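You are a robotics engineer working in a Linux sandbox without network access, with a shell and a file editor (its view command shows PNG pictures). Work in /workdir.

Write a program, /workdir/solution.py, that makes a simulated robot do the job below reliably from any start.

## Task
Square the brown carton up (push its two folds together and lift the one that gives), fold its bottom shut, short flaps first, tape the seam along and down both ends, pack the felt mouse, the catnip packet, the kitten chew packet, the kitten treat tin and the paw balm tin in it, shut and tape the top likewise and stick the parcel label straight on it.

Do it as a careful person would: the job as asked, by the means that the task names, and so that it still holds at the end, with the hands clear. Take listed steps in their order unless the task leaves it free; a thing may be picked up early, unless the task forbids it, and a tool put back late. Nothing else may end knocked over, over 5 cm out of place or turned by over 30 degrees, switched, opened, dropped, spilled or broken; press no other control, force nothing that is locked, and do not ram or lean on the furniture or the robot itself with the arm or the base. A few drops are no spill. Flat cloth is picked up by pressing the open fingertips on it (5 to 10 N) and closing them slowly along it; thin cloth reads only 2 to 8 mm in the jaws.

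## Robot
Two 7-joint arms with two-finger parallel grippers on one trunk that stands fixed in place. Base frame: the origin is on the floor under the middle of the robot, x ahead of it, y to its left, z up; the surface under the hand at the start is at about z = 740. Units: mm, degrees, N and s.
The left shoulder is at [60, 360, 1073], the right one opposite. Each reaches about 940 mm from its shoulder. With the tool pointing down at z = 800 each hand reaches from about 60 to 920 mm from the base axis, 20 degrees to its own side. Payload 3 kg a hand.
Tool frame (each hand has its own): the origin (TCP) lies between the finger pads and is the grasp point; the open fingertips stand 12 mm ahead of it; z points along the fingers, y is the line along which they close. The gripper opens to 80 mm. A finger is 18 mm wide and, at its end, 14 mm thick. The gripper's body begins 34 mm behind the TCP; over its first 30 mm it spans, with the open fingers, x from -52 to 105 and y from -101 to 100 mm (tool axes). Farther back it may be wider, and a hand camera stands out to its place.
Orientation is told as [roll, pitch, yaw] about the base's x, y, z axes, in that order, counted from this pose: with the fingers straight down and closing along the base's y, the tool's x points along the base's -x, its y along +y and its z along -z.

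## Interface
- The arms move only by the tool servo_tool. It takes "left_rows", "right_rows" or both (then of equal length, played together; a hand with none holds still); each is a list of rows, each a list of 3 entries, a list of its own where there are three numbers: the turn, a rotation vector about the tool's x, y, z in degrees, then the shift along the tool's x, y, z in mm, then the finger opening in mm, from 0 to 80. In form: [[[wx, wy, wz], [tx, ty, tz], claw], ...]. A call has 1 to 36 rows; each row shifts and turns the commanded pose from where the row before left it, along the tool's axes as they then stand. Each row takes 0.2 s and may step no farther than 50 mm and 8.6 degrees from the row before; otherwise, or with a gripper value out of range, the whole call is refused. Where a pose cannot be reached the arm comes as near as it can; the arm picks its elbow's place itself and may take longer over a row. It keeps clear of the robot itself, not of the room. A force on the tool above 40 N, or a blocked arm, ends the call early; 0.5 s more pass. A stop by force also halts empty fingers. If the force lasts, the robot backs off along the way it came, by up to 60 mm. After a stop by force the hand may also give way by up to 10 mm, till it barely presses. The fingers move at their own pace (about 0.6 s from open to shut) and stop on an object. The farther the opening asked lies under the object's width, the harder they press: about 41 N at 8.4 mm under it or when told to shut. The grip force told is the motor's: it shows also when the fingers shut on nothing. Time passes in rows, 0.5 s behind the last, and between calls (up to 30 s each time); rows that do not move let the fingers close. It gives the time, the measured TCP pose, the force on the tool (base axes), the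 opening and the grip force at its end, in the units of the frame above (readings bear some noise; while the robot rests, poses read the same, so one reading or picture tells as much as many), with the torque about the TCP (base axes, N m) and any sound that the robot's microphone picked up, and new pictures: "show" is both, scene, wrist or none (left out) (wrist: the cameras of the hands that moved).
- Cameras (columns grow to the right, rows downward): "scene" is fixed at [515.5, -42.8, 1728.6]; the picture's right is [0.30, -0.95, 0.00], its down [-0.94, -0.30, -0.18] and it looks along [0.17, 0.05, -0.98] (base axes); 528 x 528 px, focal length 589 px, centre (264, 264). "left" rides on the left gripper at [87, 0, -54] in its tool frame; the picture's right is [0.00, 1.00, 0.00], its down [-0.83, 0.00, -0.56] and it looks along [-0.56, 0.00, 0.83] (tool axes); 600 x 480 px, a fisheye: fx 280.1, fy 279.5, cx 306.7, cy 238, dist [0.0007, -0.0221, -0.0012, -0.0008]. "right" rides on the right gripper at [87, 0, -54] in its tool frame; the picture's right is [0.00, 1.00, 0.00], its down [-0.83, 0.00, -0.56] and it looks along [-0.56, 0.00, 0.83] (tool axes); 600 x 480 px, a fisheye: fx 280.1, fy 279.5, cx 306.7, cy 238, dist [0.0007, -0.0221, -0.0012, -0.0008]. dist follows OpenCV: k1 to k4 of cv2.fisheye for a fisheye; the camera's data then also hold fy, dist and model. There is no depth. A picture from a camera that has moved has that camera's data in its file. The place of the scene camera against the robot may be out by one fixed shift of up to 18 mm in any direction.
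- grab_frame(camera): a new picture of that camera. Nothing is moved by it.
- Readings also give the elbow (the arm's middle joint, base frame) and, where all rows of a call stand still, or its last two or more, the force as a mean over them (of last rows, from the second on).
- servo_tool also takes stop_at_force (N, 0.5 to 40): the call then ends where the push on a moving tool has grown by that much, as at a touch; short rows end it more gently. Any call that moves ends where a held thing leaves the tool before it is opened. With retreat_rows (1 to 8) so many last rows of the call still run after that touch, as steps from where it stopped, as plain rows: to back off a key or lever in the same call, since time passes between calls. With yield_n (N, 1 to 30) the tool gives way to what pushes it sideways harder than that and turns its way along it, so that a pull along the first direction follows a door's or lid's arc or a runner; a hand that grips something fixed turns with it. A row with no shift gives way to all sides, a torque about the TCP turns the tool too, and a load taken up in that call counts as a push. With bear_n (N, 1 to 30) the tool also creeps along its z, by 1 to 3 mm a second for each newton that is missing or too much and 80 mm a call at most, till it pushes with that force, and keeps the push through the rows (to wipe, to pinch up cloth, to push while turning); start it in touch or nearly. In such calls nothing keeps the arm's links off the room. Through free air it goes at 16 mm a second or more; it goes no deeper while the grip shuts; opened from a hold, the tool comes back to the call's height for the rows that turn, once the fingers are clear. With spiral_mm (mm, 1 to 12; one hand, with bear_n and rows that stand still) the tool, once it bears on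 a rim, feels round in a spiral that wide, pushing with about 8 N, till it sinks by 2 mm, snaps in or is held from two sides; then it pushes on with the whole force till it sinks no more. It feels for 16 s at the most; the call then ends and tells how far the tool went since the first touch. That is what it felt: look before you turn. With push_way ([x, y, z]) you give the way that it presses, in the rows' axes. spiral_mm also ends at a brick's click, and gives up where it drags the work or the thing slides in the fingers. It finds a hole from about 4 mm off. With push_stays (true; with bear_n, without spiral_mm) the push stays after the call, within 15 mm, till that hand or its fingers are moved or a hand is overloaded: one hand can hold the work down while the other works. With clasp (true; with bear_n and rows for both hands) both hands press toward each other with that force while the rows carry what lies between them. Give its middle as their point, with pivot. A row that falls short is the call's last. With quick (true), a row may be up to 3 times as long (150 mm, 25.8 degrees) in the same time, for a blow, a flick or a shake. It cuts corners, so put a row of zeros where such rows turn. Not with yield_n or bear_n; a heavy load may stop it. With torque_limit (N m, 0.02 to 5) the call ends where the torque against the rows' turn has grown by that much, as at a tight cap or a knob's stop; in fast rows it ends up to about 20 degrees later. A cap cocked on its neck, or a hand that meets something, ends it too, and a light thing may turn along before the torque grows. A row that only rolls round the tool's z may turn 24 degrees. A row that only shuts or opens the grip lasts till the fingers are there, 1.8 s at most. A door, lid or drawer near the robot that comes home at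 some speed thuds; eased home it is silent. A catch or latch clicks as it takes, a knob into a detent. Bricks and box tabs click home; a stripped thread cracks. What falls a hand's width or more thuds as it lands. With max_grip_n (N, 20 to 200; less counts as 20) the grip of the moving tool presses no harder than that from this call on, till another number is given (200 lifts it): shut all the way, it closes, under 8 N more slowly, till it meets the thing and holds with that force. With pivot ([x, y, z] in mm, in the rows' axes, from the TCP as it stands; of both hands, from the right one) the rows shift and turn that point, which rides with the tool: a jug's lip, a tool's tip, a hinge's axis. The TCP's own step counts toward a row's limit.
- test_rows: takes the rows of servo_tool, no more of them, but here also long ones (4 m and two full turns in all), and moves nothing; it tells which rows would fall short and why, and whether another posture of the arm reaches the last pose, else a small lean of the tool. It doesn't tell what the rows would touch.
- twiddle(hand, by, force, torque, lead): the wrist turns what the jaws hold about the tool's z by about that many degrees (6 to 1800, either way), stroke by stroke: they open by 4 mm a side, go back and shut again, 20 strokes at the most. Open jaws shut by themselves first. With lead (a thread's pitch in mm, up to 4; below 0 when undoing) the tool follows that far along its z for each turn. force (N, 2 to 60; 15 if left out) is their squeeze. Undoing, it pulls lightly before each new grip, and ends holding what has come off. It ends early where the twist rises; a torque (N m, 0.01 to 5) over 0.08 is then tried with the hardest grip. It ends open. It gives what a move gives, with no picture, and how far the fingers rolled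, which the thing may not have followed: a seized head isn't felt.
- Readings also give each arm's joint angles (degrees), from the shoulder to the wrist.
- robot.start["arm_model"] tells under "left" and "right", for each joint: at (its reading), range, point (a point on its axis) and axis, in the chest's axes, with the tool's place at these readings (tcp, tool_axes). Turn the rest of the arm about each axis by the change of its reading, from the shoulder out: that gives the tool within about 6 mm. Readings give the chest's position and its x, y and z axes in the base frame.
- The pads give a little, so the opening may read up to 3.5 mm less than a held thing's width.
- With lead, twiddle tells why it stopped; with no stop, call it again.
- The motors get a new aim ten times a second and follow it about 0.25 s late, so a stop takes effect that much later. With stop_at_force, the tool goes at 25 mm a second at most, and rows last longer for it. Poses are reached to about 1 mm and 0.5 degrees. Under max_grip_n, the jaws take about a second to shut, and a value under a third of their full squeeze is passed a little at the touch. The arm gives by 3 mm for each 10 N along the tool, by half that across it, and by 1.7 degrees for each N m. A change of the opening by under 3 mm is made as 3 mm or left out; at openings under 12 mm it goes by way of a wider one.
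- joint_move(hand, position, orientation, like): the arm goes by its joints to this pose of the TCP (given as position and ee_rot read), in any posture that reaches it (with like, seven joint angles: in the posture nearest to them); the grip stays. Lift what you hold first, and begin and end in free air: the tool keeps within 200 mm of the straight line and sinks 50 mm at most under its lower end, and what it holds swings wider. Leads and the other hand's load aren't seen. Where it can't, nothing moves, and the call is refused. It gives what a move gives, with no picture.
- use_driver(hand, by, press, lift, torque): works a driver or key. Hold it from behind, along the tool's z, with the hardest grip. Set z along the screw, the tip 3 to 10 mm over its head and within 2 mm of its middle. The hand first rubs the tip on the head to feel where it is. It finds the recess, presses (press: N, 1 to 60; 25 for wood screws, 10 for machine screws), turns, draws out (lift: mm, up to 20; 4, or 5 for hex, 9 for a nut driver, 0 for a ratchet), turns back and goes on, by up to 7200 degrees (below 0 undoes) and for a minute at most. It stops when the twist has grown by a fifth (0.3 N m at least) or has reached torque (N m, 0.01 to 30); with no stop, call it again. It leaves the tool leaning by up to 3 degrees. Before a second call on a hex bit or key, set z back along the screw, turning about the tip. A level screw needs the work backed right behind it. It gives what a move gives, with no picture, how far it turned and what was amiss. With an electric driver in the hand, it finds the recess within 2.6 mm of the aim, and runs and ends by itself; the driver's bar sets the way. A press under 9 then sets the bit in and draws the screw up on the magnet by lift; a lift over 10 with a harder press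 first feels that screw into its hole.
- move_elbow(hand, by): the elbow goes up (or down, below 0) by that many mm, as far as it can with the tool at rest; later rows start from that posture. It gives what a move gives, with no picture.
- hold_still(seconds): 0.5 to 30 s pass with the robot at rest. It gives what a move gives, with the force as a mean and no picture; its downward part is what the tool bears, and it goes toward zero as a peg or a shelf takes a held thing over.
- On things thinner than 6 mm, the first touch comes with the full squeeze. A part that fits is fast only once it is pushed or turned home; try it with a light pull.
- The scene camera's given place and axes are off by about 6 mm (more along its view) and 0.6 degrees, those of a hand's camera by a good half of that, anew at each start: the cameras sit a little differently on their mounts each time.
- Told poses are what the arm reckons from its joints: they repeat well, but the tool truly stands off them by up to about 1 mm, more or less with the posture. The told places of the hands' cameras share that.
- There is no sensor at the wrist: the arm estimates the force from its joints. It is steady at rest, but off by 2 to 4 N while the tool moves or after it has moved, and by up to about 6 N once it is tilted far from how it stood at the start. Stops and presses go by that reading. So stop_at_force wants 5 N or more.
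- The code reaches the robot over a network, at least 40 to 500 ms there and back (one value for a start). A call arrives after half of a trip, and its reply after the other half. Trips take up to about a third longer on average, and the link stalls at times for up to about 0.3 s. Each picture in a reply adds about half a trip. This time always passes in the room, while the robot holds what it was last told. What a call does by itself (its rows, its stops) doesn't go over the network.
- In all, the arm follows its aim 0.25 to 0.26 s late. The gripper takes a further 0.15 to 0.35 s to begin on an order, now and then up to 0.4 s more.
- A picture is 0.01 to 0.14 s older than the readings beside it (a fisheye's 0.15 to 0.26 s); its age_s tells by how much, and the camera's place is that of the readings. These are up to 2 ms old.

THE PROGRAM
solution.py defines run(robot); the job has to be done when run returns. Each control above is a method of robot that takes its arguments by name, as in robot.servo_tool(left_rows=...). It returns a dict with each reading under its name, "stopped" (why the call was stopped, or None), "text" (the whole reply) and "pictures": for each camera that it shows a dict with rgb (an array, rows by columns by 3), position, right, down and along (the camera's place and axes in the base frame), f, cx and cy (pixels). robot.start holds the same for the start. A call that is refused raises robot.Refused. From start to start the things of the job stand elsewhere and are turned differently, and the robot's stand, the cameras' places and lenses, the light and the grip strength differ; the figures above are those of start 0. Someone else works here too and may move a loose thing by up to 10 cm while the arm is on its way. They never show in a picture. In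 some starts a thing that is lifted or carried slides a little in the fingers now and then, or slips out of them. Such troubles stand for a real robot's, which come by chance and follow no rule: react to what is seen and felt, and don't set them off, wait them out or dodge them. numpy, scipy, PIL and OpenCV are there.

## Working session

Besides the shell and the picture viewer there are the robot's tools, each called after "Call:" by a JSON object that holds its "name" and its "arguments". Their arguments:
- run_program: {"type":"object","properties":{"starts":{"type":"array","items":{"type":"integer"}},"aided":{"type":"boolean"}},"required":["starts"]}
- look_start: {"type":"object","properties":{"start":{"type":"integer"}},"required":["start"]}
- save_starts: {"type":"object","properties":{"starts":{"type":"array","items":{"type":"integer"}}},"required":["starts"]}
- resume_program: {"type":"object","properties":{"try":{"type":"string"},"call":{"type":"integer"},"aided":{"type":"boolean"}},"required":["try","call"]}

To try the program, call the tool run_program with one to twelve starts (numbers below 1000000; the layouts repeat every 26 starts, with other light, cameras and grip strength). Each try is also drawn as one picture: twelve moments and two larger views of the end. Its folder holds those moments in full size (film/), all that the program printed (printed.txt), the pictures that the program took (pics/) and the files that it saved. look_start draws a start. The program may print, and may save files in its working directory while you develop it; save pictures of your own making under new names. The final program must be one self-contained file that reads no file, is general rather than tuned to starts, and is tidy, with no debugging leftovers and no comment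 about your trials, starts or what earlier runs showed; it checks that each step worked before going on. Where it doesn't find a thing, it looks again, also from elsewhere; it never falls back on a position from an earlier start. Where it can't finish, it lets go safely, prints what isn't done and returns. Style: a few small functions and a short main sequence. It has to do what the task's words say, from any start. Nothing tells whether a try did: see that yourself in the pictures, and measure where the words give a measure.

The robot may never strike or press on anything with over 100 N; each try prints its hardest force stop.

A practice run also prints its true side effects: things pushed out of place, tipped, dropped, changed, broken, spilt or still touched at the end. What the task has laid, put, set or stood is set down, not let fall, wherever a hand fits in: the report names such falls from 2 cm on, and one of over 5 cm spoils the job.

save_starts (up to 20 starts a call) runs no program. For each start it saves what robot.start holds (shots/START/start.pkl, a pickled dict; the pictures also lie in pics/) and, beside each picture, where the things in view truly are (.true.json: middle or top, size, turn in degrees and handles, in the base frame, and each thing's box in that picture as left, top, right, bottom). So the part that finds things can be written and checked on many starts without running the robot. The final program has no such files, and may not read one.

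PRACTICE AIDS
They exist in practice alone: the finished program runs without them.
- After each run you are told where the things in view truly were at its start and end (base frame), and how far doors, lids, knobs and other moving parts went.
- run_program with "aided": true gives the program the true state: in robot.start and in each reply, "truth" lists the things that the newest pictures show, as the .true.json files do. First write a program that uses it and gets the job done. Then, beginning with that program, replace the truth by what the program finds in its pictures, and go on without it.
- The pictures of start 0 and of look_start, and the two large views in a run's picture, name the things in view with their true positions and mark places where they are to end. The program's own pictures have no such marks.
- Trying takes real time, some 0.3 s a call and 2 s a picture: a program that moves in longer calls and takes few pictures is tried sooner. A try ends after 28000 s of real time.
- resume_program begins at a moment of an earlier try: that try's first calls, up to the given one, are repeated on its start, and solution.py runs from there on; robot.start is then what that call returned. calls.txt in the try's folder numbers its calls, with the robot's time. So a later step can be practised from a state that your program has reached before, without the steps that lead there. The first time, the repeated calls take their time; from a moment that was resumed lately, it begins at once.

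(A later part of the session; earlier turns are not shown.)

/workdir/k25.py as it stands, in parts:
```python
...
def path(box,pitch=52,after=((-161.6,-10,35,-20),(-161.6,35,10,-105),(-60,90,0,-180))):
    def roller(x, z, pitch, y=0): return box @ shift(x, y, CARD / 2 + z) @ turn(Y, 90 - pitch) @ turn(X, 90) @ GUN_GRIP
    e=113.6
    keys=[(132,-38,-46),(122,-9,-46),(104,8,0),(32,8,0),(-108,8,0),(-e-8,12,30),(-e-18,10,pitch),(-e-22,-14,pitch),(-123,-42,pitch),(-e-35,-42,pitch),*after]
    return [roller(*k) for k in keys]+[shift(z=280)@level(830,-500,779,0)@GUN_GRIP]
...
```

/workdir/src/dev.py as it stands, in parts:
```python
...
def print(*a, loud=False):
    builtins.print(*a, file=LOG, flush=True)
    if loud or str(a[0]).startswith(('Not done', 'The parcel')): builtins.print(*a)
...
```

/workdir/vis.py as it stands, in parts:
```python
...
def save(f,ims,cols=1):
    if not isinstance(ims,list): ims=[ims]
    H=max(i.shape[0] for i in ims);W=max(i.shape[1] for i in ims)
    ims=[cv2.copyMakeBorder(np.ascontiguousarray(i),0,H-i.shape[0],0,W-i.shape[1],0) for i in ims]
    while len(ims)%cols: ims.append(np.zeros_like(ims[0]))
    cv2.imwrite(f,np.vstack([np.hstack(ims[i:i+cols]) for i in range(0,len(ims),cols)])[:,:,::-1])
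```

```bash
cd /workdir && cat > chk.py <<'E'
import sys, glob, os, re
from PIL import Image, ImageDraw
run=sys.argv[1]; starts=sys.argv[2:]
rows=[]
for s in starts:
    d='runs/%s_start%s/pics/'%(run,s)
    ps=sorted(os.path.basename(p)[:-4] for p in glob.glob(d+'*.png'))
    ps.sort(key=lambda p:int(p.split('_')[0]))
    n=[int(p.split('_')[0]) for p in ps]
    sel=[]
    for i in range(len(ps)-3):
        if n[i]>100 and [p.split('_')[1] for p in ps[i:i+4]]==['left','right','left','right'] and n[i+3]-n[i]==3 and not (i+4<len(ps) and n[i+4]==n[i+3]+1):
            sel+= [ps[i+2],ps[i+3]]
    sel.append(ps[-1])
    print(s,sel)
    rows.append([(s,p,Image.open(d+p+'.png').convert('RGB')) for p in sel])
W,H=330,270
M=Image.new('RGB',(W*max(map(len,rows)),H*len(rows)))
for j,r in enumerate(rows):
    for i,(s,p,im) in enumerate(r):
        im=im.crop((135,20,465,290))
        ImageDraw.Draw(im).text((4,4),s+' '+p,fill=(255,0,0))
        M.paste(im,(i*W,j*H))
M.save('v/a.png')
E
python3 chk.py 134 1025 1026 1027 1028
```

```text
1025 ['190_left', '191_right', '497_left', '498_right', '536_right']
1026 ['193_left', '194_right', '498_left', '499_right', '537_right']
1027 ['191_left', '192_right', '498_left', '499_right', '535_right']
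1028 ['190_left', '191_right', '524_left', '525_right', '561_right']
```

View /workdir/v/a.png

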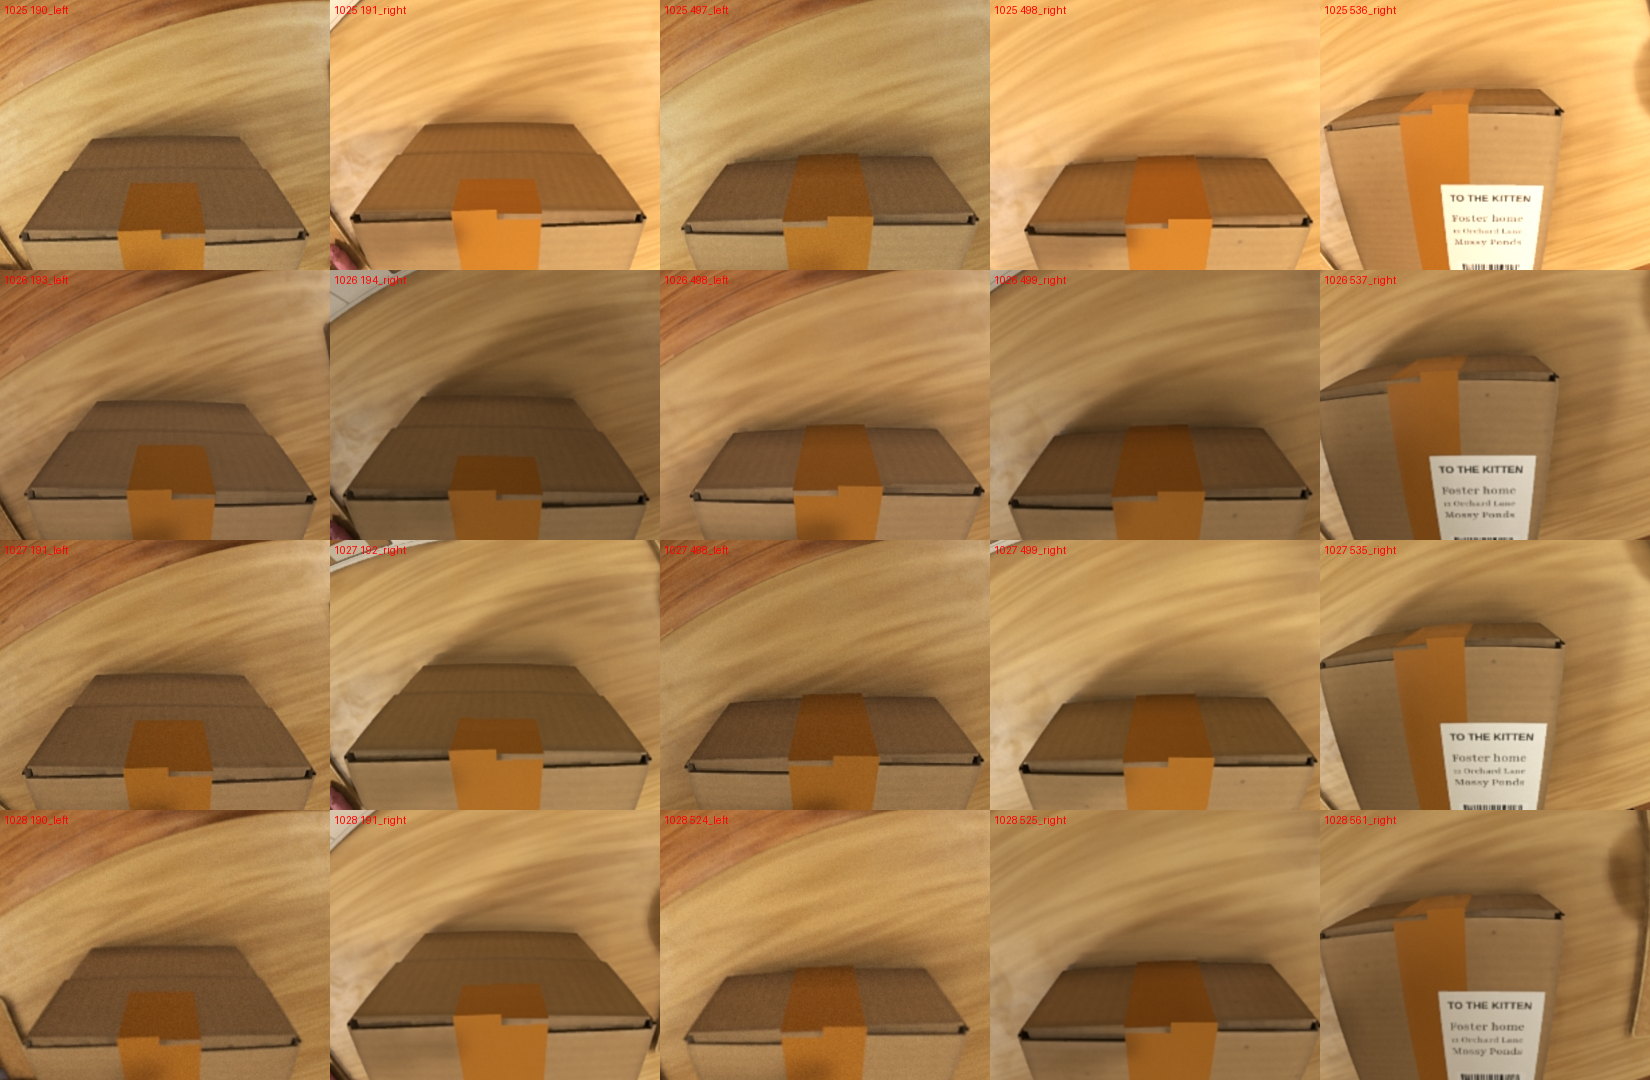

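```bash
cd /workdir && sed -i 's/W,H=330,270/W,H=300,285/; s/im=im.crop((135,20,465,290))/im=im.crop((100,90,500,470)).resize((W,H),Image.LANCZOS)/' chk.py && python3 chk.py 134 1029 1030 1031 1033 && cp v/a.png v/b.png && python3 chk.py 134 1034 1035 1036
```

```text
1029 ['188_left', '189_right', '518_left', '519_right', '556_right']
1030 ['254_left', '255_right', '612_left', '613_right', '649_right']
1031 ['191_left', '192_right', '546_left', '547_right', '584_right']
1033 ['185_left', '186_right', '491_left', '492_right', '530_right']
1034 ['195_left', '196_right', '501_left', '502_right', '539_right']
1035 ['189_left', '190_right', '496_left', '497_right', '534_right']
1036 ['200_left', '201_right', '514_left', '515_right', '552_right']
```

View /workdir/v/b.png

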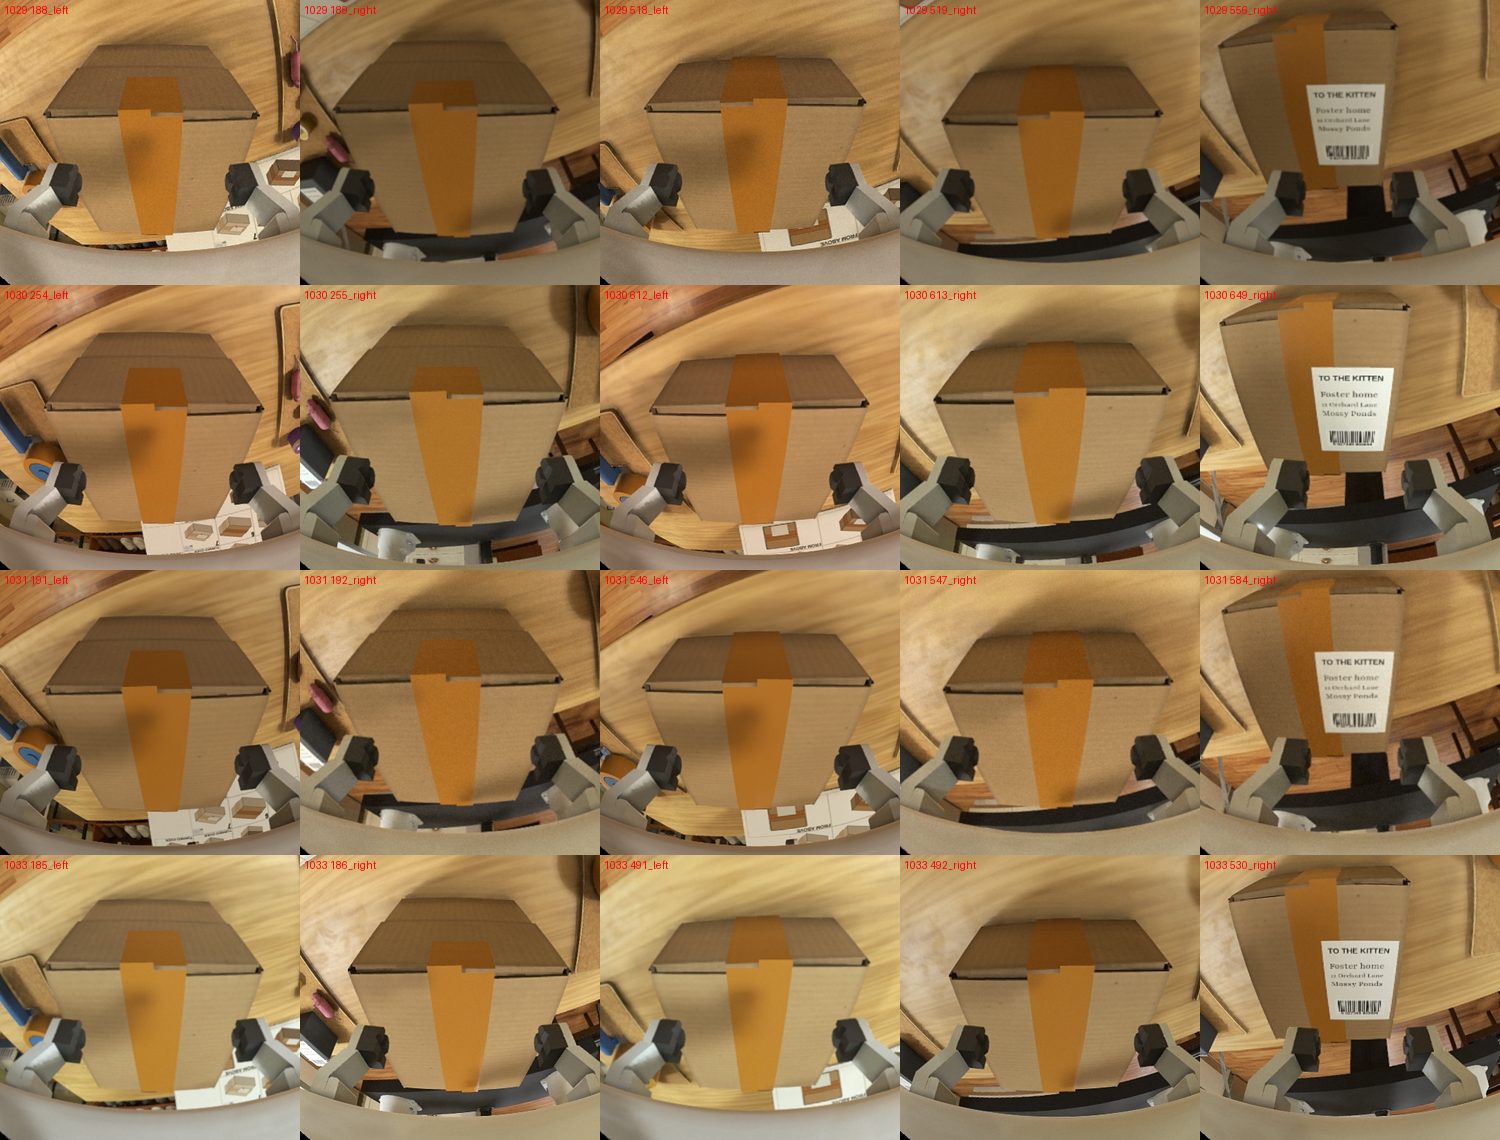

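View /workdir/v/a.png

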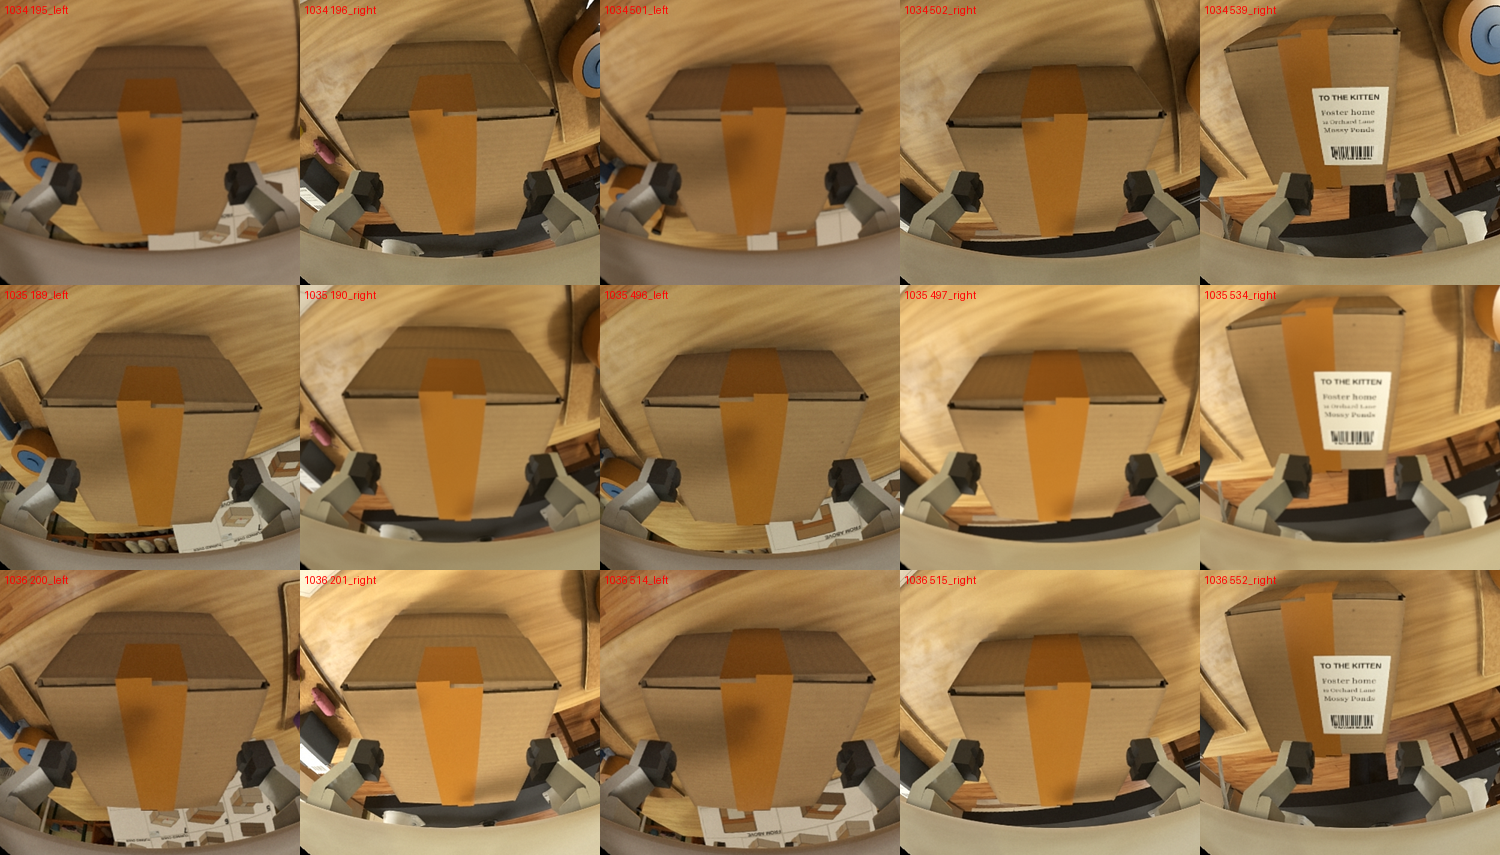

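View /workdir/runs/134_start1032/film.png

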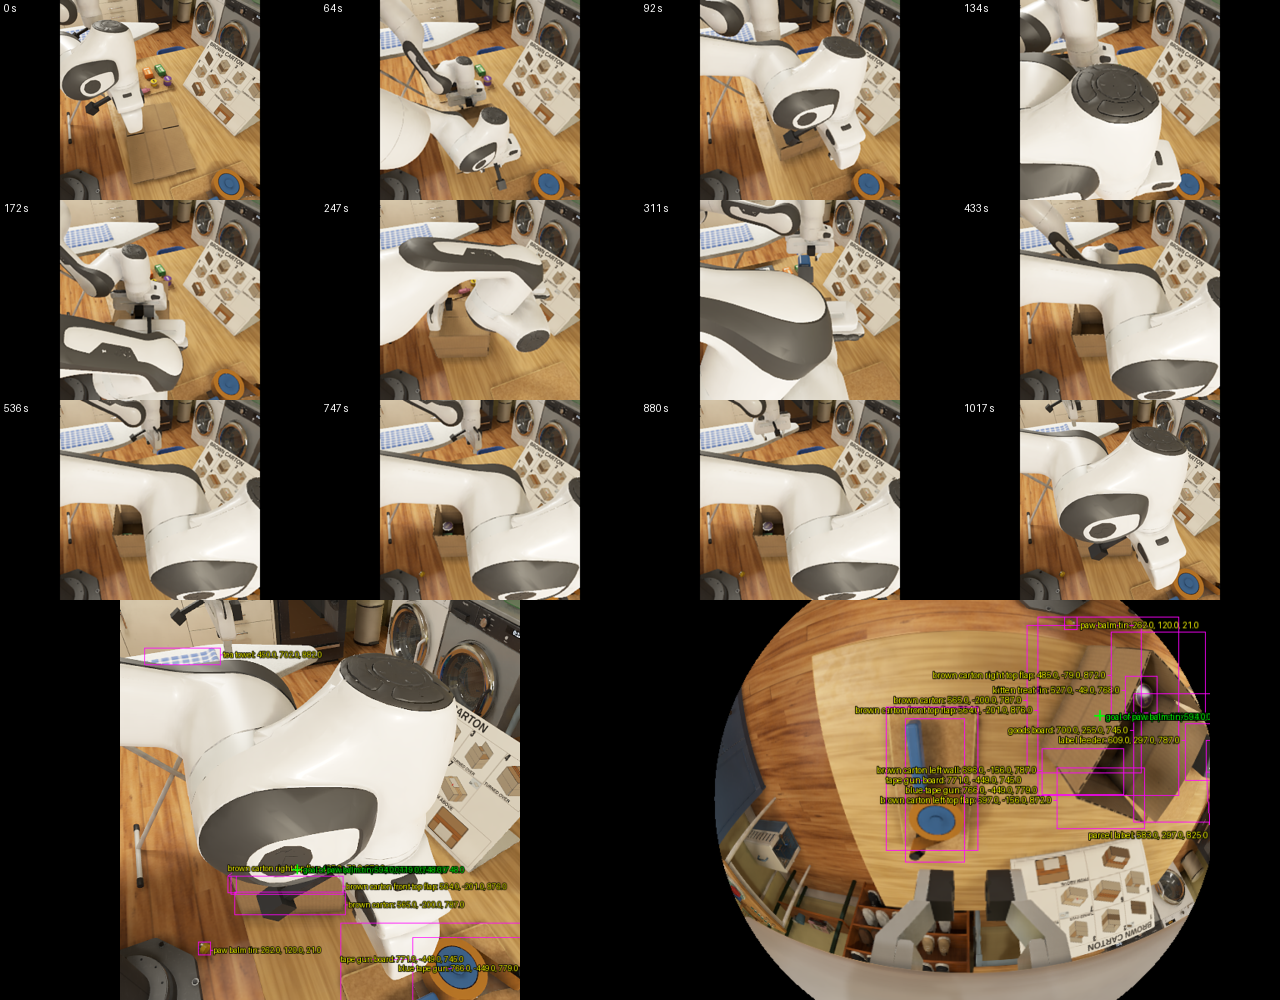

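```bash
cd /workdir && cmp solution.py runs/134_start1036/solution.py && echo "same as the file that ran"; grep -nE "DEV|truth|open\(|pickle|imwrite|\.save\(|TODO|QUALITY|report\(|peek\(|[^.a-z_]show\(" solution.py; echo ---prints; grep -n "print(" solution.py; echo ---imports; grep -nE "^(import|from) " solution.py; echo ---comments; grep -n "#" solution.py; echo ---words; grep -niE "\b(trial|earlier|layout|run [0-9]|start [0-9])" solution.py; python3 -m pyflakes solution.py 2>&1 | head; tail -75 solution.py
```

```text
same as the file that ran
---prints
1076:        print('The tape gun has slid in the fingers.')
1676:            print('While trying to %s: %s.' % (name, why))
1698:        print('Not done: %s.' % ', '.join(name for name, _ in steps))
1701:        print('The parcel is done.')
---imports
6:import warnings
7:from collections import namedtuple
8:from contextlib import suppress
9:from functools import cache, partial
10:from types import SimpleNamespace
12:import cv2
13:import numpy as np
14:from scipy.ndimage import gaussian_filter1d
15:from scipy.spatial.transform import Rotation
---comments
17:warnings.filterwarnings('ignore', 'Gimbal lock')  # Any set of angles will do for a level tool.
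19:# Poses are 4x4 matrices; lengths are in mm, angles in degrees.
24:FREE = 32  # The length of a row in free air.
225:# Seeing. A model is a function of a few numbers that gives a thing's edges and the blocks that may hide them.
226:# A block is a frame with half sizes.
430:# The carton. A standing carton's frame lies in the middle of its upper opening, level with the long flaps' creases.
431:# Its flaps come in the order near, far, right, left, and their angles count inward.
875:# The tape gun. Its frame lies in its roller: x toward the nose, y toward the roll.
939:    arms.move(2, left=hold)  # The stop at the touch also eases the hand that holds the flaps down.
1079:        arms.move(2, left=hold)  # Setting the gun down eases the hand on the flaps too.
1111:    way = (676 - box[0, 3]) * (X - Y / 4)  # The gun can only get at the near end farther off.
1155:# The goods. A thing's frame lies in the middle of its top, x along its length. It goes into one of two rows
1156:# in the carton, where the hand holds it at a pitch and a lean, and may then be pushed along that row.
1533:# The label. Its frame lies in its middle, x toward the end that is not overhanging.
1558:    if arms.last['left_elbow'][2] < 1310:  # A low elbow would stand out beside the table.
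1567:        with suppress(Trouble):  # The jaws shut only as the label bends into them, which the robot may take for a loss.
1658:    if has_gun(arms):  # The tape tears off while the other hand still holds the carton.
---words
822:    """The left hand takes its hold on a seam that the tape of an earlier pass keeps shut."""
python3.13: No module named pyflakes
    for h in HANDS:
        arms.camera_offset[h] = max(first[h], calibrate(arms, h), key=lambda found: found[1])[0]
    work.label, work.gun = see_label(arms), see_gun(arms)
    view = look(arms, 'left')
    goods = [spot_good(view, good, work.label) for good in GOODS]
    work.blocks = [goods_board(work.label), gun_board(work.gun)] + things_about(goods, work.label)


def raise_hand(arms, h):
    back = arms.aim[h] @ shift(z=-50 * (not arms.holds(h)))
    with suppress(Trouble):
        arms.go(20, **{h: [back, within_reach(h, shift(z=max(0, 1080 - back[2, 3])) @ back)]})


def let_go(arms, work, h):
    for _ in range(2):
        if h == 'right' and has_gun(arms):
            raise_hand(arms, h)
            with suppress(Trouble):
                put_gun_back(arms, work.gun)
    if arms.holds(h):
        arms.move(5, feel=6, **{h: shift(z=TABLE + 14 - arms.aim[h][2, 3]) @ arms.aim[h]})
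    if arms.holds(h) or arms.claw[h] < 1:
        arms.jaws(h, min(80, arms.width(h) + 14))


def draw_back(arms, work):
    """Take the load off the hands, set down what they hold and bring them up to either side."""
    arms.aim = {h: arms.pose(h) for h in HANDS}
    with suppress(Trouble):
        arms.nudge(3, **{h: 12 * unit(arms.force(h)) if np.linalg.norm(arms.force(h)) > 5 else 0 * Z for h in HANDS})
    if has_gun(arms):  # The tape tears off while the other hand still holds the carton.
        swing_gun_aside(arms)
    for h in sorted(HANDS, key=lambda h: (arms.holds(h), -arms.aim[h][2, 3])):
        for _ in range(2):
            with suppress(Trouble):
                let_go(arms, work, h)
        raise_hand(arms, h)
        with suppress(Trouble):
            arms.jump(h, hand((600, 380 if h == 'left' else -380, 1100)), POSTURE['down'])


def insist(arms, work, name, step):
    """Do a step; after a mishap the hands draw back and it starts anew from what they then see."""
    for _ in range(7):
        try:
            step(arms, work)
            return True
        except Trouble as why:
            print('While trying to %s: %s.' % (name, why))
            draw_back(arms, work)
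            if any(map(arms.holds, HANDS)):
                break
    return False


def run(robot):
    arms, work = Arms(robot), SimpleNamespace(touched=set(), tried=[])
    steps = [('look round', survey),
             ('square the carton up', square_up),
             ('stand it bottom up', stand_bottom_up),
             ('shut and tape its bottom', shut_and_tape),
             ('lay it over', lay_on_end_wall),
             ('stand it upright', stand_upright),
             *[('pack the ' + good.name, partial(pack, good)) for good in GOODS],
             ('see that nothing is left out', pack_strays),
             ('shut and tape its top', shut_and_tape),
             ('stick the label on', label_box)]
    while steps and insist(arms, work, *steps[0]):
        steps.pop(0)
    if steps:
        print('Not done: %s.' % ', '.join(name for name, _ in steps))
    else:
        draw_back(arms, work)
        print('The parcel is done.')
```

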